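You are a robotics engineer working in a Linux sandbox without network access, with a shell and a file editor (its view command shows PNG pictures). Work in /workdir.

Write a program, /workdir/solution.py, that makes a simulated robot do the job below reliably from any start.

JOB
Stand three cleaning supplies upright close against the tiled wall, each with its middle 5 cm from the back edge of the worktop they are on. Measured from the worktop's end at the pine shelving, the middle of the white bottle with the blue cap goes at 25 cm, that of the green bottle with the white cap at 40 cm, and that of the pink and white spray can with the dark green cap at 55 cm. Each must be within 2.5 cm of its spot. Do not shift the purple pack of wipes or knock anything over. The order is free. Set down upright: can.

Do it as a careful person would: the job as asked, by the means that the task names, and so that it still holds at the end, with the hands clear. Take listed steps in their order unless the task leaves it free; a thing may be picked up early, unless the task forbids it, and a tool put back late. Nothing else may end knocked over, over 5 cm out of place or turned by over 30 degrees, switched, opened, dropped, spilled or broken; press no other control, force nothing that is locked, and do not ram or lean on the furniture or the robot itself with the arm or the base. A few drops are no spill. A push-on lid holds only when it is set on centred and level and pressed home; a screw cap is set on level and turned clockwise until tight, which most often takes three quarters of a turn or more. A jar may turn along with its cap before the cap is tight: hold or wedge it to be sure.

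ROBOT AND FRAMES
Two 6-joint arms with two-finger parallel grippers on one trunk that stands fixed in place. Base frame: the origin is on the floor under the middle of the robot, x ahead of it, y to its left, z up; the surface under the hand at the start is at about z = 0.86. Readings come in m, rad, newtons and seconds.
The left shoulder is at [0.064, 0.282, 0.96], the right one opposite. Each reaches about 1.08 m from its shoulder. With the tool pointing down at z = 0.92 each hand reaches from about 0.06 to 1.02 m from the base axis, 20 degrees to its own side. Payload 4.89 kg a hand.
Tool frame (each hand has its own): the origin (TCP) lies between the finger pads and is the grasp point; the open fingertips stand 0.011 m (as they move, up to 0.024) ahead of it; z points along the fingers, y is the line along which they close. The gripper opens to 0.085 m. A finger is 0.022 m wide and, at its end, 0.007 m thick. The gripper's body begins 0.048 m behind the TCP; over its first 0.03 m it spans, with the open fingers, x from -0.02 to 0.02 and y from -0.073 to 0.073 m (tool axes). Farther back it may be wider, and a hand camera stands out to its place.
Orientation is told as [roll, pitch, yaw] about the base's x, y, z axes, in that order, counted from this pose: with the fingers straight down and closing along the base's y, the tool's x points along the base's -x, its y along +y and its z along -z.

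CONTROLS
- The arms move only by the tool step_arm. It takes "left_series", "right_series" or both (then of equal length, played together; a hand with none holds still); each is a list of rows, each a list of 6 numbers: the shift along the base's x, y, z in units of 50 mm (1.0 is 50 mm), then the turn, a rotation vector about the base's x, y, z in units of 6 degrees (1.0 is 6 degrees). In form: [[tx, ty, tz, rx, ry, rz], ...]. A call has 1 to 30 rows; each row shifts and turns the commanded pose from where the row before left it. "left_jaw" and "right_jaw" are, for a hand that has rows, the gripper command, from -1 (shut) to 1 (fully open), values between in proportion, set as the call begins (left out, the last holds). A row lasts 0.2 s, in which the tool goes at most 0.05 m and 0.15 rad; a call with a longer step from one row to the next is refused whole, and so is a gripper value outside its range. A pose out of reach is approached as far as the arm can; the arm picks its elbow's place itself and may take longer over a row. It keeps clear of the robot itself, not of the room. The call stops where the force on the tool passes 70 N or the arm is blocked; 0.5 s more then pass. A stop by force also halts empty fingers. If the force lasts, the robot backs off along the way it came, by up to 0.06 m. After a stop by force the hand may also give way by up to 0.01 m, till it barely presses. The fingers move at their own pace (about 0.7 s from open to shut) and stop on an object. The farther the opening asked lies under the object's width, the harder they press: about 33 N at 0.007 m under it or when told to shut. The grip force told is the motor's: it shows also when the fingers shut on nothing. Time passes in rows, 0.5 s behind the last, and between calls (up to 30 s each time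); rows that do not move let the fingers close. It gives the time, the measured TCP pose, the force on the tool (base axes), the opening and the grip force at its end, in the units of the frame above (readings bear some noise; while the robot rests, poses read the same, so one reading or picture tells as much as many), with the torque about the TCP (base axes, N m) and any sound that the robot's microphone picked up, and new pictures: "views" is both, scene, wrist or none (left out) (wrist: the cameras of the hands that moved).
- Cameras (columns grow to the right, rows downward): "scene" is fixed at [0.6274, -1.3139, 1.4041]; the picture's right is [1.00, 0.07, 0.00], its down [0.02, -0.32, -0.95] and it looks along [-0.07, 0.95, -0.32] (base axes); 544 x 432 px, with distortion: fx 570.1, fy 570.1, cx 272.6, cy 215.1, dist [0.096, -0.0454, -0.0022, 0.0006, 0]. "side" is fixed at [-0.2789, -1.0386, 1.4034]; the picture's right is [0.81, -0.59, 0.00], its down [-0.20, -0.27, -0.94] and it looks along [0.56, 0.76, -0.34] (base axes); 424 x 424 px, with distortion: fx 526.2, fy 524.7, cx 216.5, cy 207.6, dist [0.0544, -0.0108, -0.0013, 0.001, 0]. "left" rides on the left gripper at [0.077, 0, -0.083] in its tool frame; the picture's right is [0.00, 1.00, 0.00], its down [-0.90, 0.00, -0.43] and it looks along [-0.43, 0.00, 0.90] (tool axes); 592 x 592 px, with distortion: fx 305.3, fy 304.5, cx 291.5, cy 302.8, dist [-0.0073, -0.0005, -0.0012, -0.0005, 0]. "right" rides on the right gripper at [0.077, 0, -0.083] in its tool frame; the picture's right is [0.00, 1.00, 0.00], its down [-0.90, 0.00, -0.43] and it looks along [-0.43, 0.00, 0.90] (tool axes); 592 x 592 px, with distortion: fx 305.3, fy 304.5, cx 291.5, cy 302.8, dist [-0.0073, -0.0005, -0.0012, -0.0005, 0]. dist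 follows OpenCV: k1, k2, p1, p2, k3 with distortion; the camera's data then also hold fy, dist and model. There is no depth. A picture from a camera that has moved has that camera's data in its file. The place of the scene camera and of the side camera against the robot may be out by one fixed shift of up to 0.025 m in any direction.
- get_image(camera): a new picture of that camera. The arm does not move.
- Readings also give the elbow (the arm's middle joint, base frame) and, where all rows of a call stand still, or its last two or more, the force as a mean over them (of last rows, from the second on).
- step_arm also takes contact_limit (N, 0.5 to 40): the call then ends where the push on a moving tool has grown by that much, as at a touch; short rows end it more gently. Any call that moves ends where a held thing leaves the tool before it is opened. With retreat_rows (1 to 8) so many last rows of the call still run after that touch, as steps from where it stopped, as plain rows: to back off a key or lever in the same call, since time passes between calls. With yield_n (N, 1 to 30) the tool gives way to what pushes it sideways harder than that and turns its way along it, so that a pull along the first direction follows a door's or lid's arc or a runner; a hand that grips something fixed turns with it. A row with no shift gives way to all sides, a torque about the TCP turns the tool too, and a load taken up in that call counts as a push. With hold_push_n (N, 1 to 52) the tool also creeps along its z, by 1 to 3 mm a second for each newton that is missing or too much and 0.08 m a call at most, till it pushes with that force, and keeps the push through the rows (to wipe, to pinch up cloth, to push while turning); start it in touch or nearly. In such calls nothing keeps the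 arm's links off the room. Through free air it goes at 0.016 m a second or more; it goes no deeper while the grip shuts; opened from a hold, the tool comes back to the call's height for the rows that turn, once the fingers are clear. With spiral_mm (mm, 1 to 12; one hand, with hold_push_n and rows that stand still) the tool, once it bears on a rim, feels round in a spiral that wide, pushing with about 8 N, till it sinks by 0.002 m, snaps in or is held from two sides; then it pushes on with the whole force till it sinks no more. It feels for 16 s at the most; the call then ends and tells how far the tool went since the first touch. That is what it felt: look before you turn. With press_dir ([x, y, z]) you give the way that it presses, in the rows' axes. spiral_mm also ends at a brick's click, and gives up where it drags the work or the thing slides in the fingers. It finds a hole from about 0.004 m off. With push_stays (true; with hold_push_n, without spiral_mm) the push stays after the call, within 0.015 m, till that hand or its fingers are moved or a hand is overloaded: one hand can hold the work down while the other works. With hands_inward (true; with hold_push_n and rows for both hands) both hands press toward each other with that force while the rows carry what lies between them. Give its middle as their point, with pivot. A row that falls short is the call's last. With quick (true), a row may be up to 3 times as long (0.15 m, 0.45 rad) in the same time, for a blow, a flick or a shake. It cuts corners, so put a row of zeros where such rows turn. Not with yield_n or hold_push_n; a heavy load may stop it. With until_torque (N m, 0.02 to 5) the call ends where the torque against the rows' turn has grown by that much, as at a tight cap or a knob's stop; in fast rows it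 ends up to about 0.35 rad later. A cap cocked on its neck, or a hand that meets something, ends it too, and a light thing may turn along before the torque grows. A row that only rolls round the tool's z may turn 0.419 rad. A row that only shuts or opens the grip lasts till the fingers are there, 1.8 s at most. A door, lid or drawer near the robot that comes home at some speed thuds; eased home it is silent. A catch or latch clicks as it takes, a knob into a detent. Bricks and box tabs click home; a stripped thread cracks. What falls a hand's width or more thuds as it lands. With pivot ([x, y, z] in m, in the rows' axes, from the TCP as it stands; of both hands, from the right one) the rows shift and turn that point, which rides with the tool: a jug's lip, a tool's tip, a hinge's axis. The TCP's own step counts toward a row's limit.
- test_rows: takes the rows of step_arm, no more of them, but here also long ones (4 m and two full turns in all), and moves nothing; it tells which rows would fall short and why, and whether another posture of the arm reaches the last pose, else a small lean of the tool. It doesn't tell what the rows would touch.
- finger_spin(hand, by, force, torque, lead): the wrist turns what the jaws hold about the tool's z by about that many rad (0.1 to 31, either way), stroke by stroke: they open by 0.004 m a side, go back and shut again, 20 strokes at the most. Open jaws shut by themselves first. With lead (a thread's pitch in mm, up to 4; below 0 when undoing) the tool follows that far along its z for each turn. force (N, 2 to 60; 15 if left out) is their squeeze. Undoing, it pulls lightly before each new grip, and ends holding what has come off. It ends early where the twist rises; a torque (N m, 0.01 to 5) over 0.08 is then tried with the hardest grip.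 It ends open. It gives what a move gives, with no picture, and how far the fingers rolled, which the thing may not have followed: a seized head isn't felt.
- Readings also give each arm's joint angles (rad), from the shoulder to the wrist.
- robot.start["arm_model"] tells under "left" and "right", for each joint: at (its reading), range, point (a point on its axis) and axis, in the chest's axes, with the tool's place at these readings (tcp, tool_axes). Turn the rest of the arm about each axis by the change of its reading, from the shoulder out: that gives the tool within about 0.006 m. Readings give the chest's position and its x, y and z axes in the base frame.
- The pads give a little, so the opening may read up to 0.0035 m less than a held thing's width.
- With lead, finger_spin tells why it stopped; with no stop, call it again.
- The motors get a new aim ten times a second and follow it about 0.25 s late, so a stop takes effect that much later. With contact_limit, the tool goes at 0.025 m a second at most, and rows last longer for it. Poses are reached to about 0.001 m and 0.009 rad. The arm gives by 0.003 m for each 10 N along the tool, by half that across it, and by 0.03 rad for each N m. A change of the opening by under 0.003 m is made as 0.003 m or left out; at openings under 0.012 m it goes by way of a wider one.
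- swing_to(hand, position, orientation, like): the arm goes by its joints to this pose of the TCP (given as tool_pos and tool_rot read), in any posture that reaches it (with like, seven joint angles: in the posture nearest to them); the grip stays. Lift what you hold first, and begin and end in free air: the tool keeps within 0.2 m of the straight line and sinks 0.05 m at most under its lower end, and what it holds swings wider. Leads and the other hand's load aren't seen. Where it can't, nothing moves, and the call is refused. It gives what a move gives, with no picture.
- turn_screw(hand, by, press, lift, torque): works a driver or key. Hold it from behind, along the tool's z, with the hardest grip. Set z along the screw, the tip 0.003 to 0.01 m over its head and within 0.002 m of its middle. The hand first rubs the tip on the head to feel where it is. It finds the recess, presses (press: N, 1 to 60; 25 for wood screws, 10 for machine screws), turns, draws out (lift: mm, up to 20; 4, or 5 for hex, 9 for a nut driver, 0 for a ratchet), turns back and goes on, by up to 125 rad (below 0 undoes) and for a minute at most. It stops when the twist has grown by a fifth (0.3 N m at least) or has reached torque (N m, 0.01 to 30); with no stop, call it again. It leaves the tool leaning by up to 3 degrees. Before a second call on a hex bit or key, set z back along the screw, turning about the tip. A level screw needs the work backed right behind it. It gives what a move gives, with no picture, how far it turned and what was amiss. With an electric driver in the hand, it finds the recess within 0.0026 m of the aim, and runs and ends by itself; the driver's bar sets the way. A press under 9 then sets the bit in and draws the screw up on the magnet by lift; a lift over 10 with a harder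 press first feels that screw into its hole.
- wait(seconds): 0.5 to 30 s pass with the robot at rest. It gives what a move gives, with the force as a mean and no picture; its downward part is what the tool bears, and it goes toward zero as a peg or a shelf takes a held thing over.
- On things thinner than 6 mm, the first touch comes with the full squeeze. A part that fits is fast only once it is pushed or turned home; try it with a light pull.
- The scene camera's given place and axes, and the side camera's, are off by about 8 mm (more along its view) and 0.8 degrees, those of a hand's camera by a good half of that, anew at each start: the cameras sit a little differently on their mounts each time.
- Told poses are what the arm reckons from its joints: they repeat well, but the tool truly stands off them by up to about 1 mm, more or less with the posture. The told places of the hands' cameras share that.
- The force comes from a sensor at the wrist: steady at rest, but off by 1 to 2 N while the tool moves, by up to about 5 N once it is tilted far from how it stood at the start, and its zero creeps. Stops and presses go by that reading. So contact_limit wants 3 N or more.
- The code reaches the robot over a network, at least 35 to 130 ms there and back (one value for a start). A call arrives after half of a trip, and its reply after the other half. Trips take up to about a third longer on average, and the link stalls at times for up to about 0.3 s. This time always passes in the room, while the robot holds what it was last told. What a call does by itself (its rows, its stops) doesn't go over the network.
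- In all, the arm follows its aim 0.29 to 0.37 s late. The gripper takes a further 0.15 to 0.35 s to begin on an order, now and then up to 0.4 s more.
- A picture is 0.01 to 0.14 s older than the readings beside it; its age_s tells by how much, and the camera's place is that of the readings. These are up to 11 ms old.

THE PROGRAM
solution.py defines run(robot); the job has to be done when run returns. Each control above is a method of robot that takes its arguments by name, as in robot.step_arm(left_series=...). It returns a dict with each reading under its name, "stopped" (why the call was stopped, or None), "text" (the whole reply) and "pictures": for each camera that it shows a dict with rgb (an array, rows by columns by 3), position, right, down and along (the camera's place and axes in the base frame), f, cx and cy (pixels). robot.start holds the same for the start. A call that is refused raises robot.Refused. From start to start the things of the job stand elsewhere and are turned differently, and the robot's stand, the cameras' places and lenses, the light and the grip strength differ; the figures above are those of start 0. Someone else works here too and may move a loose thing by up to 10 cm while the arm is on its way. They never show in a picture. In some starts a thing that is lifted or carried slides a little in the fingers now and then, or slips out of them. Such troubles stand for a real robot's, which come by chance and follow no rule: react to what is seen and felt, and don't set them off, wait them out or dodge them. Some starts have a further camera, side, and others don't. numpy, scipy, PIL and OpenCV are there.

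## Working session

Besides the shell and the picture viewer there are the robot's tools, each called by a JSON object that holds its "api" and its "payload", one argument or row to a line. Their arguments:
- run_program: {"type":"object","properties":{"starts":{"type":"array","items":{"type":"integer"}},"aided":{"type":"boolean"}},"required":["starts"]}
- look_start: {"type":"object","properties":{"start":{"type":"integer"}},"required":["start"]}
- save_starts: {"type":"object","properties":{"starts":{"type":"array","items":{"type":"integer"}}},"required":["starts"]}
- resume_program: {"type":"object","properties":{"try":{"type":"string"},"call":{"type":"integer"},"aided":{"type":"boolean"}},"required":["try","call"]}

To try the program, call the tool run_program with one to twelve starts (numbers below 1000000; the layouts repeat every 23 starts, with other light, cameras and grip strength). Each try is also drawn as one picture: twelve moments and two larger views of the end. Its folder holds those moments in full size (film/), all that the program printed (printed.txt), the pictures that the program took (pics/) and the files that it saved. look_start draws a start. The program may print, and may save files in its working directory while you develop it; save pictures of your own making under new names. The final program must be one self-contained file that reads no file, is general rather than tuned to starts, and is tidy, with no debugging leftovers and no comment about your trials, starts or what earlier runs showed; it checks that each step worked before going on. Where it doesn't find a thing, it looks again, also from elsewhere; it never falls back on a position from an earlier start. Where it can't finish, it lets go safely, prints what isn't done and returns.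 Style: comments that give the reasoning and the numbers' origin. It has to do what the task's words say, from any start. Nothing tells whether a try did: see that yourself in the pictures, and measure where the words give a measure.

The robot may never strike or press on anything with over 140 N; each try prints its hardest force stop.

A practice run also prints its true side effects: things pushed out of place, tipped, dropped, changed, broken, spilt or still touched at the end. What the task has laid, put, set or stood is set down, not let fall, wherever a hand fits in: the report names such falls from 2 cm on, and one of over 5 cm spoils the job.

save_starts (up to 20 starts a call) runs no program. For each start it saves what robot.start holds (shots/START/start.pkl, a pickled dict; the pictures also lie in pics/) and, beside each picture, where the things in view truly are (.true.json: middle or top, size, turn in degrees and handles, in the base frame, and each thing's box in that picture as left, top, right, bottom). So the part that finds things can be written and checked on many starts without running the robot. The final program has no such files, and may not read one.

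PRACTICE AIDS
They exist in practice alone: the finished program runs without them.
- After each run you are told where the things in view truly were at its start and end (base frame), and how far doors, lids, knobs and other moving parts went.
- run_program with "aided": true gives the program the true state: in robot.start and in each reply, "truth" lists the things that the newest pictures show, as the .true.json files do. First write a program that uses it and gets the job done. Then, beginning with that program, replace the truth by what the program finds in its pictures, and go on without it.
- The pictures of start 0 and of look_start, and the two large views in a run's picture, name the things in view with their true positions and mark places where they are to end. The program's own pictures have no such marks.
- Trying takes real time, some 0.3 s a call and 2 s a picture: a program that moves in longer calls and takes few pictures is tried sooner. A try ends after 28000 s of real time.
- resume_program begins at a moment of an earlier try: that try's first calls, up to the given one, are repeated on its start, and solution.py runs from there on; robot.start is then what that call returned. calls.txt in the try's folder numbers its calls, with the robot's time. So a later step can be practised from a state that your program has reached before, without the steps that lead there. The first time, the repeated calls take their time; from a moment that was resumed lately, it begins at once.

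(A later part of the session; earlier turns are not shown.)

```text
truly, at the end (base frame, m): cream cleaner middle [0.985, 0.099, 0.963], turned 10.0 degrees; kitchen unit worktop top [0.641, -0.303, 0.86], turned -90.0 degrees; washing-up liquid middle [0.986, -0.054, 0.973], turned 21.0 degrees; air freshener can middle [0.987, -0.202, 0.957], turned -122.0 degrees; pack of floor wipes middle [0.34, -0.675, 0.886], turned -10.0 degrees; sign slider middle [0.642, 0.473, 1.278], slid to 0.0 (shut 0.0, open 0.058); water mister button middle [0.784, 0.271, 0.981], slid to -0.0 (shut 0.0, open 0.004); water mister cap middle [0.784, 0.271, 0.978], turned -70.0 degrees; dishwasher sign middle [0.671, 0.478, 1.278], turned 0.0 degrees; vinegar mister button middle [0.753, 0.32, 0.981], slid to -0.0 (shut 0.0, open 0.004); vinegar mister cap middle [0.753, 0.32, 0.978], turned -70.0 degrees; wooden scrubbing brush middle [0.59, 0.18, 0.907], turned 0.0 degrees; towel roll middle [0.666, 0.43, 1.051]; soap mister button middle [0.8, 0.328, 0.981], slid to -0.0 (shut 0.0, open 0.004); sponge middle [0.58, -0.27, 0.876]; soap mister cap middle [0.8, 0.328, 0.978], turned -70.0 degrees
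truly, parts that move: cream cleaner flip lid turns from 0 (shut) to 150 (open) degrees: -0 at the start, -0 to -0 on the way, -0 at the end; water mister button slides from 0 (shut) to 4 (open) mm: -0 at the start, -0 to -0 on the way, -0 at the end; soap mister button slides from 0 (shut) to 4 (open) mm: -0 at the start, -0 to -0 on the way, -0 at the end; sign slider slides from 0 (shut) to 58 (open) mm: 0 at the start, 0 to 0 on the way, 0 at the end; vinegar mister button slides from 0 (shut) to 4 (open) mm: -0 at the start, -0 to -0 on the way, -0 at the end; top kitchen unit drawer slides from 0 (shut) to 655 (open) mm: 0 at the start, 0 to 0 on the way, 0 at the end
  9   0 -28 [0.274, -0.102, 1.111] 1.0 0   
  carried  t=32.5 [ 0.91  -0.056  1.135] w 0.0493 fz -1.8 | rel   9   0 -28 [0.919, -0.053, 1.107] 20.0 0   
  hover    t=39.0 [ 0.978 -0.056  1.025] w 0.0493 fz -1.9 | rel   9   0 -28 [0.987, -0.053, 0.996] 21.0 0   
  touch    t=43.6 [ 0.978 -0.056  1.001] w 0.0493 fz -0.7 | rel   8   0 -27 [0.986, -0.054, 0.973] 21.0 0  stopped in row 19 (r 
  back     t=48.6 [ 0.892 -0.087  1.046] w 0.0851 fz 1.8 | rel  99  -1 -72 [0.986, -0.054, 0.973] 21.0 0   
  up       t=50.9 [ 0.838 -0.109  1.16 ] w 0.0851 fz 1.2 | rel 158   0 -187 [0.986, -0.054, 0.973] 21.0 0   
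spray can right h 0.138 tilt 49 yaw 40 [0.456, -0.501, 0.957]
  over     t=61.6 [ 0.448 -0.509  1.131] w 0.0851 fz 2.6 | rel  11   0 -174 [0.456, -0.501, 0.957] -52.0 0   
  around   t=64.3 [ 0.449 -0.507  0.998] w 0.0851 fz 2.6 | rel   9   0 -41 [0.456, -0.501, 0.957] -52.0 0   
  lifted   t=71.0 [ 0.449 -0.507  1.271] w 0.0568 fz -0.9 | rel   9   0 -41 [0.456, -0.501, 1.23] -52.0 1   
  carried  t=76.9 [ 0.911 -0.199  1.133] w 0.0568 fz -3.8 | rel  10   0 -40 [0.92, -0.204, 1.092] -122.0 0   
  hover    t=83.2 [ 0.978 -0.198  1.023] w 0.0568 fz -4.0 | rel   9   0 -41 [0.986, -0.203, 0.982] -122.0 1   
  touch    t=87.9 [ 0.978 -0.197  0.998] w 0.0568 fz -2.7 | rel   9   0 -40 [0.986, -0.202, 0.958] -122.0 0  stopped in row 20 (r 
  back     t=92.9 [ 0.9   -0.152  1.043] w 0.0851 fz -0.9 | rel 100   0 -86 [0.987, -0.202, 0.957] -122.0 0   
  up       t=95.1 [ 0.847 -0.122  1.16 ] w 0.0851 fz -1.5 | rel 160   0 -203 [0.987, -0.202, 0.957] -122.0 0   
white bottle left h 0.160 tilt 38 yaw 0 [0.299, 0.132, 0.963]
  over     t=104.1 [0.288 0.132 1.13 ] w 0.0851 fz 0.8 | rel  10   0 -166 [0.299, 0.132, 0.963] 0.0 0   
  around   t=106.5 [0.289 0.132 1.02 ] w 0.0851 fz 0.6 | rel  10   0 -57 [0.299, 0.132, 0.963] 0.0 0   
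  lifted   t=111.9 [0.289 0.132 1.156] w 0.0451 fz -6.1 | rel  10   0 -57 [0.299, 0.132, 1.099] -1.0 0   
  carried  t=117.0 [0.912 0.095 1.155] w 0.0451 fz -5.9 | rel  10   0 -57 [0.922, 0.098, 1.097] 10.0 0   
  hover    t=123.3 [0.976 0.096 1.044] w 0.0451 fz -6.1 | rel  10   1 -58 [0.986, 0.099, 0.986] 10.0 0   
  touch    t=127.9 [0.976 0.096 1.021] w 0.0451 fz -4.1 | rel   9   1 -58 [0.985, 0.099, 0.963] 10.0 0  stopped in row 19 (l 
  back     t=132.9 [0.887 0.08  1.066] w 0.0848 fz 0.8 | rel  99   2 -103 [0.985, 0.099, 0.963] 10.0 0   
  up       t=134.9 [0.828 0.07  1.16 ] w 0.0848 fz 0.6 | rel 160   1 -196 [0.985, 0.099, 0.963] 10.0 0

start 10: the program ran to its end; ended at 150 s after 73 calls; force stops 0; side effects: none; picture: runs/007_start10/film.png
truly, at the start (base frame, m): cream cleaner middle [0.24, 0.183, 0.963], turned 0.0 degrees; kitchen unit worktop top [0.591, -0.253, 0.86], turned -90.0 degrees; washing-up liquid middle [0.246, -0.12, 0.972], turned 0.0 degrees; air freshener can middle [0.334, -0.086, 0.957], turned -105.0 degrees; pack of floor wipes middle [0.335, -0.535, 0.886], turned -151.0 degrees; cream cleaner flip lid middle [0.24, 0.183, 1.07], turned to -0.0 degrees (shut 0.0, open 150.0); lid middle [0.334, -0.086, 1.05], turned -105.0 degrees; sponge middle [0.53, -0.22, 0.876]; steel scourer middle [0.64, -0.28, 0.877]; vinegar bowl middle [0.55, -0.39, 0.894], turned 0.0 degrees; nail brush middle [0.615, -0.03, 0.877], turned 88.0 degrees; wooden scrubbing brush middle [0.54, 0.23, 0.907], turned 0.0 degrees; spray arm middle [0.545, -0.02, 0.868], turned 84.0 degrees; water jug middle [0.78, -0.39, 0.965], turned -160.0 degrees; towel roll middle [0.616, 0.48, 1.051]; sign slider middle [0.592, 0.523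, 1.278], slid to 0.0 (shut 0.0, open 0.058)
truly, at the end (base frame, m): cream cleaner middle [0.935, 0.146, 0.963], turned 21.0 degrees; kitchen unit worktop top [0.591, -0.253, 0.86], turned -90.0 degrees; washing-up liquid middle [0.936, -0.003, 0.973], turned -10.0 degrees; air freshener can middle [0.936, -0.154, 0.957], turned -115.0 degrees; pack of floor wipes middle [0.335, -0.535, 0.886], turned -151.0 degrees; sign slider middle [0.592, 0.523, 1.278], slid to 0.0 (shut 0.0, open 0.058); water mister button middle [0.734, 0.321, 0.981], slid to -0.0 (shut 0.0, open 0.004); water mister cap middle [0.734, 0.321, 0.978], turned -70.0 degrees; dishwasher sign middle [0.621, 0.528, 1.278], turned 0.0 degrees; vinegar mister button middle [0.703, 0.37, 0.981], slid to -0.0 (shut 0.0, open 0.004); vinegar mister cap middle [0.703, 0.37, 0.978], turned -70.0 degrees; wooden scrubbing brush middle [0.54, 0.23, 0.907], turned 0.0 degrees; towel roll middle [0.616, 0.48, 1.051]; sponge middle [0.53, -0.22, 0.876]; soap mister button middle [0.75, 0.378, 0.981], slid to -0.0 (shut 0.0, open 0.004); soap mister cap middle [0.75, 0.378, 0.978], turned -70.0 degrees
truly, parts that move: cream cleaner flip lid turns from 0 (shut) to 150 (open) degrees: -0 at the start, -0 to -0 on the way, -0 at the end; sign slider slides from 0 (shut) to 58 (open) mm: 0 at the start, 0 to 0 on the way, 0 at the end; water mister button slides from 0 (shut) to 4 (open) mm: -0 at the start, -0 to -0 on the way, -0 at the end; vinegar mister button slides from 0 (shut) to 4 (open) mm: -0 at the start, -0 to -0 on the way, -0 at the end; soap mister button slides from 0 (shut) to 4 (open) mm: -0 at the start, -0 to -0 on the way, -0 at the end; top kitchen unit drawer slides from 0 (shut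) to 655 (open) mm: 0 at the start, 0 to 0 on the way, 0 at the end
0.238, 0.184, 1.098] 0.0 1   
  carried  t=32.7 [0.861 0.144 1.167] w 0.0444 fz -8.4 | rel   6   0 -70 [0.867, 0.147, 1.096] 20.0 1   
  hover    t=39.1 [0.93  0.144 1.056] w 0.0444 fz -7.9 | rel   6   1 -71 [0.936, 0.147, 0.985] 20.0 1   
  touch    t=43.5 [0.929 0.144 1.034] w 0.0444 fz -6.0 | rel   7   0 -70 [0.936, 0.147, 0.963] 20.0 1  stopped in row 19 (l 
  back     t=48.5 [0.844 0.113 1.079] w 0.0852 fz -1.6 | rel  96   0 -115 [0.935, 0.146, 0.963] 21.0 0   
  up       t=50.4 [0.789 0.093 1.16 ] w 0.0852 fz -1.4 | rel 155   0 -196 [0.935, 0.146, 0.963] 21.0 0   
green bottle right h 0.140 tilt 37 yaw 0 [0.246, -0.12, 0.972]
  over     t=65.7 [ 0.235 -0.12   1.142] w 0.0852 fz 1.3 | rel  10   0 -169 [0.246, -0.12, 0.972] 0.0 0   
  around   t=68.3 [ 0.237 -0.12   0.999] w 0.0852 fz 0.8 | rel   9   0 -27 [0.246, -0.12, 0.972] 0.0 0   
  lifted   t=73.5 [ 0.236 -0.12   1.14 ] w 0.0492 fz -2.3 | rel   9   0 -26 [0.246, -0.12, 1.113] 0.0 1   
  carried  t=81.3 [ 0.86  -0.002  1.136] w 0.0492 fz -2.1 | rel   9   0 -26 [0.869, -0.004, 1.109] -10.0 1   
  hover    t=87.5 [ 0.927 -0.002  1.025] w 0.0492 fz -1.9 | rel   9   0 -27 [0.936, -0.004, 0.998] -10.0 0   
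  touch    t=92.4 [ 0.927 -0.001  0.999] w 0.0492 fz -0.5 | rel   9   0 -26 [0.936, -0.003, 0.973] -10.0 0  stopped in row 21 (r 
  back     t=97.2 [0.838 0.014 1.044] w 0.0852 fz 1.1 | rel  99   0 -71 [0.936, -0.003, 0.973] -10.0 0   
  up       t=99.3 [0.779 0.024 1.16 ] w 0.0852 fz 0.9 | rel 159   0 -186 [0.936, -0.003, 0.973] -10.0 0   
spray can right h 0.138 tilt 49 yaw -20 [0.334, -0.086, 0.957]
  over     t=110.8 [ 0.324 -0.084  1.131] w 0.0852 fz 1.3 | rel   9   0 -174 [0.334, -0.086, 0.957] -105.0 0   
  around   t=113.4 [ 0.324 -0.082  0.998] w 0.0852 fz 1.7 | rel  10   0 -40 [0.334, -0.086, 0.957] -105.0 0   
  lifted   t=118.9 [ 0.325 -0.083  1.142] w 0.0568 fz -2.2 | rel  11   0 -40 [0.335, -0.087, 1.101] -105.0 0   
  carried  t=123.5 [ 0.861 -0.148  1.133] w 0.0568 fz -1.9 | rel  11   0 -40 [0.871, -0.154, 1.092] -115.0 0   
  hover    t=129.8 [ 0.927 -0.149  1.022] w 0.0568 fz -1.6 | rel  10   0 -40 [0.937, -0.154, 0.982] -115.0 0   
  touch    t=134.4 [ 0.927 -0.148  0.998] w 0.0568 fz -0.5 | rel  11   0 -40 [0.937, -0.154, 0.958] -115.0 0  stopped in row 20 (r 
  back     t=139.2 [ 0.85  -0.103  1.043] w 0.0852 fz 1.7 | rel 100   0 -85 [0.936, -0.154, 0.957] -115.0 0   
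  up       t=141.3 [ 0.797 -0.073  1.16 ] w 0.0852 fz 1.2 | rel 160   0 -203 [0.936, -0.154, 0.957] -115.0 0
```

```bash
cd /workdir && ls && cat src/a_head.py && cat src/d_body.py
```

```text
kin.py
mont.py
pics
runs
shots
showlog.py
solution.py
src
start0
tdbg.py
tplan.py
tr.py
vis.py
"""Stand three cleaning supplies in a row against the tiled wall.

The hand cameras find the worktop's back edge and end, and the supplies by fitting their outlines.
Each supply is gripped by its body with the tool tilted forward (pointing straight down, the arms
don't reach the wall), carried along a path that was checked against a model of the room, lowered
until it touches, let go and measured again.

Units are metres and radians. A tool pose is (x, y, z, tilt, yaw): the fingers point `tilt` away
from straight down toward the heading `yaw`, and always close along a level line.
"""
import itertools
from dataclasses import dataclass, replace

import cv2
import numpy as np
from scipy.spatial.distance import cdist
from scipy.spatial.transform import Rotation

UP = np.array([0.0, 0.0, 1.0])
DEG = np.pi / 180
HANDS = ("left", "right")

# From the job and the robot's description.
WORKTOP_Z = 0.86
SPOT_DEPTH = 0.05
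FULL_OPENING = 0.085

# The furniture's sizes, measured in hand-camera pictures. They hang on the worktop's corner at the
# wall and the shelving, which is looked for at every start.
WORKTOP_DEPTH = 0.80
SHELVING_DEPTH = 0.497
PLATE_Z = 0.797  # the plate that the arms stand on, just in front of the worktop


class Trouble(Exception):
    """A step did not work out; the job looks again and goes on from what it then sees."""


def wrap(angle):
    return (angle + np.pi) % (2 * np.pi) - np.pi


def heading(yaw):
    return np.array([np.cos(yaw), np.sin(yaw), 0.0])


def tool_axes(pose):
    """The tool's x, y and z as the columns of a matrix, for one pose or an array of them."""
    tilt, yaw = pose[..., 3], pose[..., 4]
    st, ct, sy, cy = np.sin(tilt), np.cos(tilt), np.sin(yaw), np.cos(yaw)
    rows = [[-ct * cy, -sy, st * cy], [-ct * sy, cy, st * sy], [-st, 0 * st, -ct]]
    return np.stack([np.stack(row, -1) for row in rows], -2)


# ---------------------------------------------------------------------------------------------
# The supplies and the room
# ---------------------------------------------------------------------------------------------

@dataclass(frozen=True, eq=False)
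class Supply:
    """A supply's spot and shape. A ring is (height, half of the wide side, half of the thin side),
    read off close-up pictures."""
    name: str
    spot: float  # its middle's distance from the worktop's end
    body: tuple  # rings
    cap: tuple  # rings
    grips: tuple  # (height, tilt in degrees) that keep the gripper's body clear of it, best first
    lying_grip_height: float  # where it is narrowest across, for lifting it when it lies

    @property
    def height(self):
        return self.cap[-1][0]

    def half_widths(self, height):
        rings = np.array(self.body + self.cap)
        return tuple(np.interp(height, rings[:, 0], rings[:, k]) for k in (1, 2))

    @property
    def is_round(self):
        return self.body[0][1] == self.body[0][2]


WHITE = Supply(
    "white bottle", 0.25,
    body=((0, .039, .022), (.148, .040, .023), (.172, .029, .020), (.189, .019, .019)),
    cap=((.189, .020, .020), (.215, .020, .020)),
    grips=((.14, 55), (.145, 47), (.135, 63), (.16, 38), (.172, 27)), lying_grip_height=0.11)
GREEN = Supply(
    "green bottle", 0.40,
    body=((0, .038, .024), (.030, .039, .025), (.062, .0345, .022), (.100, .039, .025),
          (.125, .039, .025), (.145, .034, .023), (.196, .0135, .0135)),
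    cap=((.196, .015, .015), (.212, .015, .015), (.213, .0085, .0085), (.226, .0085, .0085)),
    grips=((.12, 55), (.125, 47), (.12, 63), (.14, 37)), lying_grip_height=0.065)
CAN = Supply(
    "spray can", 0.55,
    body=((0, .0285, .0285), (.164, .0285, .0285)),
    cap=((.164, .028, .028), (.216, .0275, .0275)),
    grips=((.135, 56), (.135, 63), (.138, 49)), lying_grip_height=0.11)
SUPPLIES = (WHITE, GREEN, CAN)


@dataclass(frozen=True, eq=False)
class Placement:
    """Where a supply is: its foot's middle, and its wide side, thin side and axis as columns."""
    supply: Supply
    foot: np.ndarray
    axes: np.ndarray

    @classmethod
    def standing(cls, supply, x, y, yaw, level=WORKTOP_Z):
        axes = np.column_stack([heading(yaw), heading(yaw + np.pi / 2), UP])
        return cls(supply, np.array([x, y, level]), axes)

    @classmethod
    def lying(cls, supply, x, y, yaw, level=WORKTOP_Z):
        """On its flat side, with its middle over (x, y) and its cap toward `yaw`."""
        middle = np.array([x, y, level + max(ring[2] for ring in supply.body)])
        axes = np.column_stack([heading(yaw + np.pi / 2), UP, heading(yaw)])
        return cls(supply, middle - heading(yaw) * supply.height / 2, axes)

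    @property
    def upright(self):
        return self.axes[2, 2] > 0.9

    @property
    def yaw(self):
        way = self.axes[:, 0 if self.upright else 2]
        return np.arctan2(way[1], way[0])

    def at(self, height):
        return self.foot + height * self.axes[:, 2]

    def spheres(self):
        """Two rows of spheres (x, y, z, radius) that fill the shape, for clearance checks."""
        heights = np.linspace(0.02, self.supply.height - 0.012, 9)
        wide, thin = self.supply.half_widths(heights)
        rows = [np.column_stack([side * (wide - thin), 0 * wide, heights]) for side in (-1, 1)]
        return np.column_stack([self.foot + np.vstack(rows) @ self.axes.T, np.tile(thin, 2)])


@dataclass(frozen=True)
class Room:
    """The worktop's corner at the wall and the shelving, and the heading that faces the wall."""
    x: float
    y: float
    yaw: float

    def local(self, points):
        """Points as (distance from the back edge, distance from the end, height over the top)."""
        offset = points - np.array([self.x, self.y, WORKTOP_Z])
        return offset @ self._axes()

    def point(self, depth, along, height=0.0):
        local = np.stack(np.broadcast_arrays(depth, along, height), -1)
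        return np.array([self.x, self.y, WORKTOP_Z]) + local @ self._axes().T

    def _axes(self):
        return np.column_stack([-heading(self.yaw), heading(self.yaw - np.pi / 2), UP])

    def off_spot(self, placement):
        """How far a supply is from standing on its spot."""
        if not placement.upright:
            return np.inf
        return np.linalg.norm(placement.foot - self.point(SPOT_DEPTH, placement.supply.spot))


# ---------------------------------------------------------------------------------------------
# Moving the hands
# ---------------------------------------------------------------------------------------------

ROW_TIME = 0.2
ROW_UNITS = np.array([0.05] * 3 + [6 * DEG] * 3)
MOST_ROWS = 30
STILL = [[0.0] * 6]
TOOL_DOWN = np.diag([-1.0, 1.0, -1.0])  # the pose that the robot's angles are counted from


class Body:
    """The robot's controls in terms of tool poses, with the newest readings."""

    def __init__(self, robot):
        self.robot = robot
        self.reading = robot.start
        # The yaw is carried along because a reading can't tell +180 from -180 degrees.
        self.yaws = dict.fromkeys(HANDS, 0.0)

    def axes(self, hand):
        return Rotation.from_euler("xyz", self.reading[f"{hand}_tool_rot"]).as_matrix() @ TOOL_DOWN

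    def pose(self, hand):
        axes = self.axes(hand)
        yaw = self.yaws[hand] + wrap(np.arctan2(-axes[0, 1], axes[1, 1]) - self.yaws[hand])
        return np.r_[self.reading[f"{hand}_tool_pos"], np.arctan2(-axes[2, 0], -axes[2, 2]), yaw]

    def poses(self):
        return {hand: self.pose(hand) for hand in HANDS}

    def opening(self, hand):
        return self.reading[f"{hand}_gripper_width"]

    def force(self, hand):
        return np.array(self.reading[f"{hand}_ft_force"])

    def step(self, **arguments):
        self.reading = self.robot.step_arm(**arguments)
        return self.reading["stopped"]

    def rows(self, hand, poses):
        """Rows that lead from the hand's measured pose through the given ones."""
        points = np.vstack([self.pose(hand)[:3], poses[:, :3]])
        turns = Rotation.from_matrix(np.concatenate([self.axes(hand)[None], tool_axes(poses)]))
        steps = np.hstack([np.diff(points, axis=0), (turns[1:] * turns[:-1].inv()).as_rotvec()])
        return (steps / ROW_UNITS).tolist()

    def follow(self, paths, speed=0.2, **options):
        """Moves each hand along its waypoints; returns why a call was stopped, or None."""
        legs = {hand: timed([self.pose(hand), *path], speed) for hand, path in paths.items()}
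        count = max(map(len, legs.values()))
        for poses in legs.values():
            poses += poses[-1:] * (count - len(poses))
        for chunk in np.array_split(np.arange(count), -(-count // (MOST_ROWS - 1))):
            parts = {hand: np.array(poses)[chunk] for hand, poses in legs.items()}
            rows = {f"{hand}_series": self.rows(hand, part) + STILL for hand, part in parts.items()}
            stopped = self.step(**rows, **options)
            for hand, part in parts.items():
                nearest = np.linalg.norm(part[:, :3] - self.pose(hand)[:3], axis=1).argmin()
                self.yaws[hand] = part[nearest if stopped else -1, 4]
                if not stopped and np.linalg.norm(self.pose(hand)[:3] - part[-1, :3]) > 0.01:
                    stopped = f"the {hand} hand fell short"
            if stopped:
                return stopped
        return None

    def move(self, hand, path, speed=0.2, **options):
        stopped = self.follow({hand: path}, speed, **options)
        if stopped:
            raise Trouble(f"the {hand} arm was stopped: {stopped}")

    def set_jaws(self, hand, opening):
        """Opens or shuts the fingers; 1.2 s cover their delay and their travel."""
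        command = float(np.clip(2 * opening / FULL_OPENING - 1, -1, 1))
        self.step(**{f"{hand}_series": STILL * 6, f"{hand}_jaw": command})

    def picture(self, camera):
        return self.robot.get_image(camera=camera)["pictures"][camera]


def timed(path, speed):
    """One pose a row along the waypoints, each leg eased in and out so that a load isn't jerked."""
    poses = []
    for a, b in zip(path, path[1:]):
        length = max(np.linalg.norm(b[:3] - a[:3]), 0.36 * np.linalg.norm(b[3:] - a[3:]))
        if length > 5e-4 or (b is path[-1] and not poses):
            count = int(np.ceil(length / (speed * ROW_TIME))) + 2
            shares = np.minimum(1.0, np.minimum(np.arange(1, count + 1), np.arange(count, 0, -1)) / 3)
            shares = np.cumsum(shares) / shares.sum()
            poses += [a + share * (b - a) for share in shares]
    return poses
```

```bash
cd /workdir && cat src/c_plan.py
```

```text
# ---------------------------------------------------------------------------------------------
# The arms' geometry and the choice of grasps and paths
# ---------------------------------------------------------------------------------------------

class Arm:
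    """Closed-form inverse kinematics in the elbow-up posture, and the arm's bulk as spheres.
    The right arm is the left one's mirror image."""

    def __init__(self, start, hand):
        model = start["arm_model"][hand]
        self.hand = hand
        self.mirror = np.array([1.0, 1.0 if hand == "left" else -1.0, 1.0])
        joints = [0, 1, 3, 4, 5, 6]  # the third reading belongs to no joint
        base, shoulder, elbow, wrist, knee, flange = np.array(model["point"])[joints]
        _, sideways, _, _, link, _ = np.array(model["axis"])[joints]
        hub = knee + ((flange - knee) @ link) * link  # where the last two axes cross
        across = lambda v: np.linalg.norm(v - (v @ sideways) * sideways)
        self.base = (base + start["chest position"]) * self.mirror
        self.upper, self.fore = across(elbow - shoulder), across(wrist - elbow)
        self.link = across(hub - wrist)
        self.offset = abs((hub - base) @ sideways)
        self.upper_offset = abs((shoulder - base) @ sideways)
        self.tool = np.linalg.norm(model["tcp"] - hub)
        self.limits = np.array(model["range"])[joints]

    def solve(self, poses):
        """For each pose: the joint angles, the room to the arm's limits as a length, and the
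        spheres of the links (the first 8 are the shoulder and the upper arm)."""
        axes = tool_axes(poses)
        tool_x, tool_z = axes[..., 0] * self.mirror, axes[..., 2] * self.mirror
        tcp = poses[:, :3] * self.mirror
        dot = lambda a, b: (a * b).sum(-1)
        hub = tcp - self.tool * tool_z
        out = hub - self.base
        radius = np.hypot(out[:, 0], out[:, 1])
        pan = np.arctan2(out[:, 1], out[:, 0]) + np.arcsin(np.minimum(self.offset / radius, 1))
        ahead = np.column_stack([np.cos(pan), np.sin(pan), 0 * pan])
        side = np.cross(UP, ahead)
        link = np.cross(tool_z, side)
        link /= np.linalg.norm(link, axis=1, keepdims=True) + 1e-9
        wrist = hub + self.offset * side - self.link * link
        far, high = dot(wrist - self.base, ahead), wrist[:, 2] - self.base[2]
        span = np.hypot(far, high)
        bend = np.arccos(np.clip((span ** 2 - self.upper ** 2 - self.fore ** 2)
                                 / (2 * self.upper * self.fore), -1, 1))
        lean = np.arctan2(far, high) - np.arctan2(self.fore * np.sin(bend),
                                                  self.upper + self.fore * np.cos(bend))
        pitch = lean + bend - np.arctan2(-link[:, 2], dot(link, ahead))
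        swing = np.arccos(np.clip(-dot(tool_z, side), -1, 1))
        roll = np.arctan2(dot(np.cross(link, tool_x), tool_z), -dot(link, tool_x))
        angles = np.column_stack([-pan, lean, bend, pitch, swing, roll])

        # Keep off the stretched elbow, the base's axis, the wrist's singular pose and the joints'
        # ends; 1 rad counts as 0.1 m.
        to_ends = np.minimum(angles - self.limits[:, 0], self.limits[:, 1] - angles).min(axis=1)
        room = np.min([self.upper + self.fore - span - 0.005, radius - self.offset - 0.03,
                       0.1 * (np.sin(swing) - 0.3), 0.1 * (to_ends - 0.15)], axis=0)

        base = np.broadcast_to(self.base, hub.shape)
        elbow = base + self.upper * (np.sin(lean)[:, None] * ahead + np.cos(lean)[:, None] * UP)
        inward = self.upper_offset * side
        # (from, to, radius as seen in the scene pictures, number of spheres)
        capsules = [(base - inward, elbow - inward, 0.06, 8), (elbow - 0.6 * inward, elbow, 0.06, 2),
                    (elbow, wrist, 0.042, 10), (wrist + 0.015 * side, hub - self.link * link, 0.047, 5),
                    (hub - self.link * link, hub + 0.015 * link, 0.047, 4),
                    (hub - 0.015 * tool_z, tcp - 0.14 * tool_z, 0.045, 4)]
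        centres = np.concatenate([np.linspace(a, b, n, axis=1) for a, b, _, n in capsules], axis=1)
        radii = np.repeat([c[2] for c in capsules], [c[3] for c in capsules])
        return angles, room, with_radii(centres * self.mirror, radii)


def with_radii(centres, radii):
    return np.concatenate([centres, np.broadcast_to(radii, centres.shape[:-1])[..., None]], -1)


def hand_spheres(opening):
    """The gripper and its camera in the tool's frame, from the sizes in the robot's description."""
    spheres = [(0, 0, -0.095, 0.04), (0.077, 0, -0.095, 0.032), (0.045, 0, -0.115, 0.03)]
    for side in (-1, 1):
        spheres += [(x, side * (opening / 2 + 0.003), z, 0.005)
                    for x in (-0.006, 0.006) for z in (0.014, -0.005)]
        spheres += [(0, side * (opening / 2 + 0.009), -0.026, 0.013),
                    (0, side * (opening / 2 + 0.012), -0.045, 0.016),
                    (0, side * (opening / 4 + 0.031), -0.07, 0.021)]
    return np.array(spheres)


def carried(spheres, poses):
    """Spheres given in the tool's frame, at each of the poses."""
    centres = poses[:, None, :3] + np.einsum("nij,kj->nki", tool_axes(poses), spheres[:, :3])
    return with_radii(centres, spheres[:, 3])


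def sphere_gap(a, b):
    a, b = a.reshape(-1, 4), b.reshape(-1, 4)
    return (cdist(a[:, :3], b[:, :3]) - a[:, 3:] - b[:, 3]).min() if len(b) else np.inf


def box_gap(spheres, low, high):
    beyond = np.maximum(np.array(low) - spheres[..., :3], spheres[..., :3] - np.array(high))
    distance = np.linalg.norm(np.maximum(beyond, 0), axis=-1) + np.minimum(beyond.max(axis=-1), 0)
    return (distance - spheres[..., 3]).min()


def sample_path(path, step=0.02):
    """Poses along straight legs between waypoints; a turn counts by its sweep at the wrist."""
    poses = [np.array(path[:1], float)]
    for a, b in zip(path, path[1:]):
        count = int(max(np.linalg.norm(b[:3] - a[:3]), 0.25 * np.linalg.norm(b[3:] - a[3:])) / step)
        poses.append(np.linspace(a, b, count + 2)[1:])
    return np.vstack(poses)


def shifted(pose, shift):
    return pose + np.r_[shift, 0, 0]


@dataclass(frozen=True, eq=False)
class Grasp:
    """How a supply sits in the hand: the TCP is `height` over its foot and `back` short of its
    axis, and the tool is tilted by `tilt` when the supply is upright."""
    supply: Supply
    height: float
    back: float
    tilt: float
    across_wide: bool = False

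    @property
    def width(self):
        return 2 * self.supply.half_widths(self.height)[0 if self.across_wide else 1]

    def in_tool(self):
        axis = -np.array([np.sin(self.tilt), 0, np.cos(self.tilt)])
        away = np.array([-np.cos(self.tilt), 0, np.sin(self.tilt)])
        wide = np.cross(axis, away) if self.across_wide else away
        axes = np.column_stack([wide, np.cross(axis, wide), axis])
        return Placement(self.supply, self.back * away - self.height * axis, axes)

    def pose(self, foot, yaw, lying=False):
        """The tool's pose that has the supply's foot at `foot`, upright or with its cap to `yaw`."""
        pose = np.array([0, 0, 0, self.tilt - lying * np.pi / 2, yaw])
        return shifted(pose, foot - tool_axes(pose) @ self.in_tool().foot)


@dataclass(frozen=True, eq=False)
class Transfer:
    """A planned move of one supply: the hand, its grasp, and where it is set down."""
    hand: str
    grasp: Grasp
    opening: float
    pick: np.ndarray
    foot: np.ndarray
    merit: float


# Heights over the worktop. Sponges, mugs and brushes, up to LOW_THINGS tall, may be anywhere. Glass
# jugs and jars hardly show in a picture, so the back of the worktop to both sides of the row of
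# spots counts as filled up to TALL_THINGS.
LOW_THINGS = 0.10
TALL_THINGS = 0.23
HOVER = 0.025  # of a supply's foot, where the feeling for the worktop begins
AMPLE_GAP = 0.03  # more clearance than this is worth nothing more
LEAST_GAP = 0.003
FAR = 5.0


class Planner:
    """Chooses grasps and paths by their clearance from the room, the supplies and the robot."""

    # The robot's camera mast, measured in the scene pictures.
    MAST = np.array([(-0.085, 0, z, 0.03) for z in np.arange(0.8, 1.45, 0.04)] + [(-0.06, 0, 1.52, 0.12)])
    SOLIDS = [((-FAR, -FAR, -FAR), (0, FAR, FAR)),  # wall
              ((-FAR, -FAR, -FAR), (SHELVING_DEPTH, 0, FAR)),  # shelving
              ((-FAR, -FAR, 0.08), (0.86, -0.09, 0.22)),  # the open door that juts out of it
              ((-FAR, -FAR, -FAR), (0.35, WHITE.spot - 0.115, TALL_THINGS - 0.04)),
              ((-FAR, CAN.spot + 0.15, -FAR), (0.35, FAR, TALL_THINGS))]

    def __init__(self, arms, room, hand_poses, placements):
        self.arms, self.room, self.hand_poses, self.placements = arms, room, hand_poses, placements

    def gap(self, hand, path, opening=FULL_OPENING, grasp=None, ignore=None, landing=False):
        """The least clearance along a path. `ignore` is the supply that the hand goes for; when
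        `landing`, the hand and its load may come down among the low things."""
        arm, poses = self.arms[hand], sample_path(path)
        angles, room, links = arm.solve(poses)
        if room.min() < 0 or np.abs(np.diff(angles, axis=0)).max(initial=0) > 0.4:
            return min(room.min(), -0.001)
        gripper = carried(hand_spheres(opening), poses)
        load = carried(grasp.in_tool().spheres(), poses) if grasp else gripper[:, :0]
        everything = np.concatenate([links, gripper, load], axis=1)
        local = lambda spheres: with_radii(self.room.local(spheres[..., :3]), spheres[..., 3])

        other = HANDS[hand == "left"]
        other_pose = self.hand_poses[other][None]
        robot = np.vstack([self.MAST, self.arms[other].solve(other_pose)[2][0],
                           carried(hand_spheres(FULL_OPENING), other_pose)[0]])
        supplies = np.vstack([np.zeros((0, 4))] + [
            p.spheres() for s, p in self.placements.items() if s is not ignore])
        stand = np.array([(*(arm.base * arm.mirror - UP * drop), 0.075) for drop in (0, 0.06, 0.12)])
        outer = everything[:, 20:]  # from the wrist on
        to_own_arm = (np.linalg.norm(outer[:, :, None, :3] - links[:, None, :8, :3], axis=-1)
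                      - outer[:, :, None, 3] - links[:, None, :8, 3]).min()
        robot_parts = everything[:, :everything.shape[1] - load.shape[1]]
        among_low = (links if landing else everything)[:, 3:]  # the shoulder can't be lifted
        # The robot holds its parts some 0.03 m apart by itself, so they get that much more.
        gaps = [room.min(), sphere_gap(everything, robot) - 0.03, to_own_arm - 0.02,
                sphere_gap(outer, stand) - 0.02, sphere_gap(everything, supplies),
                box_gap(local(among_low), (-FAR, 0, -FAR), (WORKTOP_DEPTH, FAR, LOW_THINGS)),
                box_gap(local(robot_parts), (-FAR, 0, -FAR), (WORKTOP_DEPTH, FAR, 0)) + 0.015 * landing,
                box_gap(local(robot_parts), *self.SOLIDS[0])]
        gaps += [box_gap(local(robot_parts if landing else everything), *box) for box in self.SOLIDS[1:]]
        return min(AMPLE_GAP, *gaps)

    def best_path(self, hand, paths, **kwargs):
        """Of the paths, the one with the best balance of clearance and shortness, and its merit."""
        best = None, -np.inf
        for path in sorted(paths, key=path_length):
            cost = 0.01 * path_length(path)
            if AMPLE_GAP - cost <= best[1]:
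                break
            gap = self.gap(hand, path, **kwargs)
            if gap >= LEAST_GAP and gap - cost > best[1]:
                best = path, gap - cost
        return best

    def route(self, hand, start, goal):
        """A path for the empty hand: straight, or over everything, or by way of the arm's front."""
        paths = [[start, goal]]
        for height in (0.33, 0.42):
            up, over = (np.r_[p[:2], max(p[2], WORKTOP_Z + height), p[3:]] for p in (start, goal))
            front = np.array([0.38, 0.2 * self.arms[hand].mirror[1], WORKTOP_Z + height, 10 * DEG, 0])
            for via in ([up], [over], [up, over], [front], [up, front], [front, over], [up, front, over]):
                paths.append([start, *via, goal])
        # The way out of a tight place can't be wider than the place itself.
        return self.best_path(hand, paths)[0]

    def approach(self, pick, placement):
        """The pose over a supply from which the hand goes straight down around it."""
        top = placement.at(placement.supply.height)[2] if placement.upright else WORKTOP_Z + 0.14
        return np.r_[pick[:2], top + 0.055, pick[3:]]

    def withdrawal(self, place, supply):
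        """From a supply just set down: back until the fingertips are clear of it, then up."""
        back = shifted(place, -0.09 * heading(place[4]) + 0.045 * UP)
        return [place, back, np.r_[back[:2] - 0.06 * heading(place[4])[:2], WORKTOP_Z + 0.30, back[3:]]]

    def picks(self, hand, placement):
        """The workable ways to take a supply, as (merit, grasp, opening, pose), best first."""
        supply, lying = placement.supply, not placement.upright
        if lying:
            grasps = [(Grasp(supply, supply.lying_grip_height, 0.004, tilt * DEG, True), abs(tilt - 65))
                      for tilt in (58, 65, 75, 85)]
            yaws, openings = [(placement.yaw, 0)], [FULL_OPENING]
        else:
            # Held 10 mm short of its axis, it stays clear of the gripper's body at these tilts.
            grasps = [(Grasp(supply, height, 0.010 * min(tilt / 37, 1), tilt * DEG), abs(tilt - 55))
                      for height, tilt in supply.grips]
            if supply.is_round:
                yaws = [(yaw * DEG, 0) for yaw in range(-120, 121, 20)]
            else:  # fingers that are somewhat askew turn a bottle square as they shut
                yaws = [(placement.yaw + flip + skew * DEG, abs(skew))
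                        for flip in (0, np.pi) for skew in (0, -12, 12, -24, 24)]
            openings = [FULL_OPENING, grasps[0][0].width + 0.018]
        found = []
        for (grasp, odd_tilt), (yaw, skew), opening in itertools.product(grasps, yaws, openings):
            for yaw in {wrap(yaw), wrap(yaw) - 2 * np.pi * np.sign(wrap(yaw))}:
                pick = grasp.pose(placement.foot, yaw, lying)
                gap = self.gap(hand, [self.approach(pick, placement), pick], opening,
                               ignore=supply, landing=True) if abs(yaw) < 1.5 * np.pi else -1
                if gap >= LEAST_GAP:
                    cost = (2e-4 * odd_tilt + 8e-4 * skew + 0.005 * abs(yaw)
                            + 0.4 * (FULL_OPENING - opening))
                    found.append((gap - cost, grasp, opening, pick))
        return sorted(found, key=lambda entry: -entry[0])

    def places(self, hand, grasp, foot):
        """The workable poses to set a supply down at `foot`, as (merit, pose), best first."""
        found = []
        for yaw in self.room.yaw + np.arange(-60, 61, 10) * DEG:
            place = grasp.pose(foot, yaw)
            path = self.lead_in(place)[::-1] + self.withdrawal(place, grasp.supply)
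            gap = self.gap(hand, path, ignore=grasp.supply, landing=True)
            if gap >= LEAST_GAP:
                slack = min(self.arms[hand].solve(place[None])[1][0], 0.06)
                found.append((gap + 0.2 * slack - 0.003 * abs(yaw - self.room.yaw), place))
        return sorted(found, key=lambda entry: -entry[0])

    def lead_in(self, place):
        """From a set-down pose backward: over it, then up to the carrying height. Near the wall
        that is a slope, because the arm's reach shrinks with height."""
        away = max(0.13 - self.room.local(place[:3])[0], 0) * heading(self.room.yaw)
        return [shifted(place, HOVER * UP), shifted(place, (LOW_THINGS + 0.035) * UP - away)]

    def carry(self, hand, grasp, start, foot):
        """The best path for the loaded hand from `start` to the head of the lead-in, with the
        set-down pose and a merit."""
        best = None, None, -np.inf
        held = lambda pose: carried(grasp.in_tool().spheres(), pose[None])[0]
        for merit, place in self.places(hand, grasp, foot)[:4]:
            end = self.lead_in(place)[1]
            paths = []
            for height in (LOW_THINGS + 0.035, 0.265):
                low = min(np.min(held(start)[:, 2] - held(start)[:, 3]), WORKTOP_Z + height)
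                up = shifted(start, (WORKTOP_Z + height - low) * UP)
                level = place[2] + height
                depth, along, _ = self.room.local(up[:3])
                end_along = self.room.local(end[:3])[1]
                corners = [[], [(0.3, end_along)], [(depth, end_along)], [(0.3, along), (0.3, end_along)],
                           [(depth, along + 0.12), (0.3, end_along)], [(0.3, end_along + 0.12)],
                           [(0.3, end_along - 0.12)]]
                for corner in corners:
                    via = [np.r_[self.room.point(*c)[:2], level, end[3:]] for c in corner]
                    paths.append([up, *via, end])
            clear = [[start, *p] for p in paths
                     if self.gap(hand, [start, p[0]], grasp.width, grasp, grasp.supply, True) >= LEAST_GAP]
            path, path_merit = self.best_path(hand, [p[1:] for p in clear], opening=grasp.width,
                                              grasp=grasp, ignore=grasp.supply)
            if path is not None and merit + path_merit > best[2]:
                best = [start, *path], place, merit + path_merit
        return best

    def transfer(self, placement, foot, hands=HANDS):
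        """The best way to stand a supply at `foot`, or None."""
        best = None
        for hand in hands:
            for merit, grasp, opening, pick in self.picks(hand, placement)[:4]:
                path, _, carry_merit = self.carry(hand, grasp, pick, foot)
                if path is None or (best and merit + carry_merit <= best.merit):
                    continue
                if self.route(hand, self.hand_poses[hand], self.approach(pick, placement)):
                    best = Transfer(hand, grasp, opening, pick, foot, merit + carry_merit)
        return best


def path_length(path):
    legs = np.diff(path, axis=0)
    return np.linalg.norm(legs[:, :3], axis=1).sum() + 0.1 * np.linalg.norm(legs[:, 3:], axis=1).sum()
```

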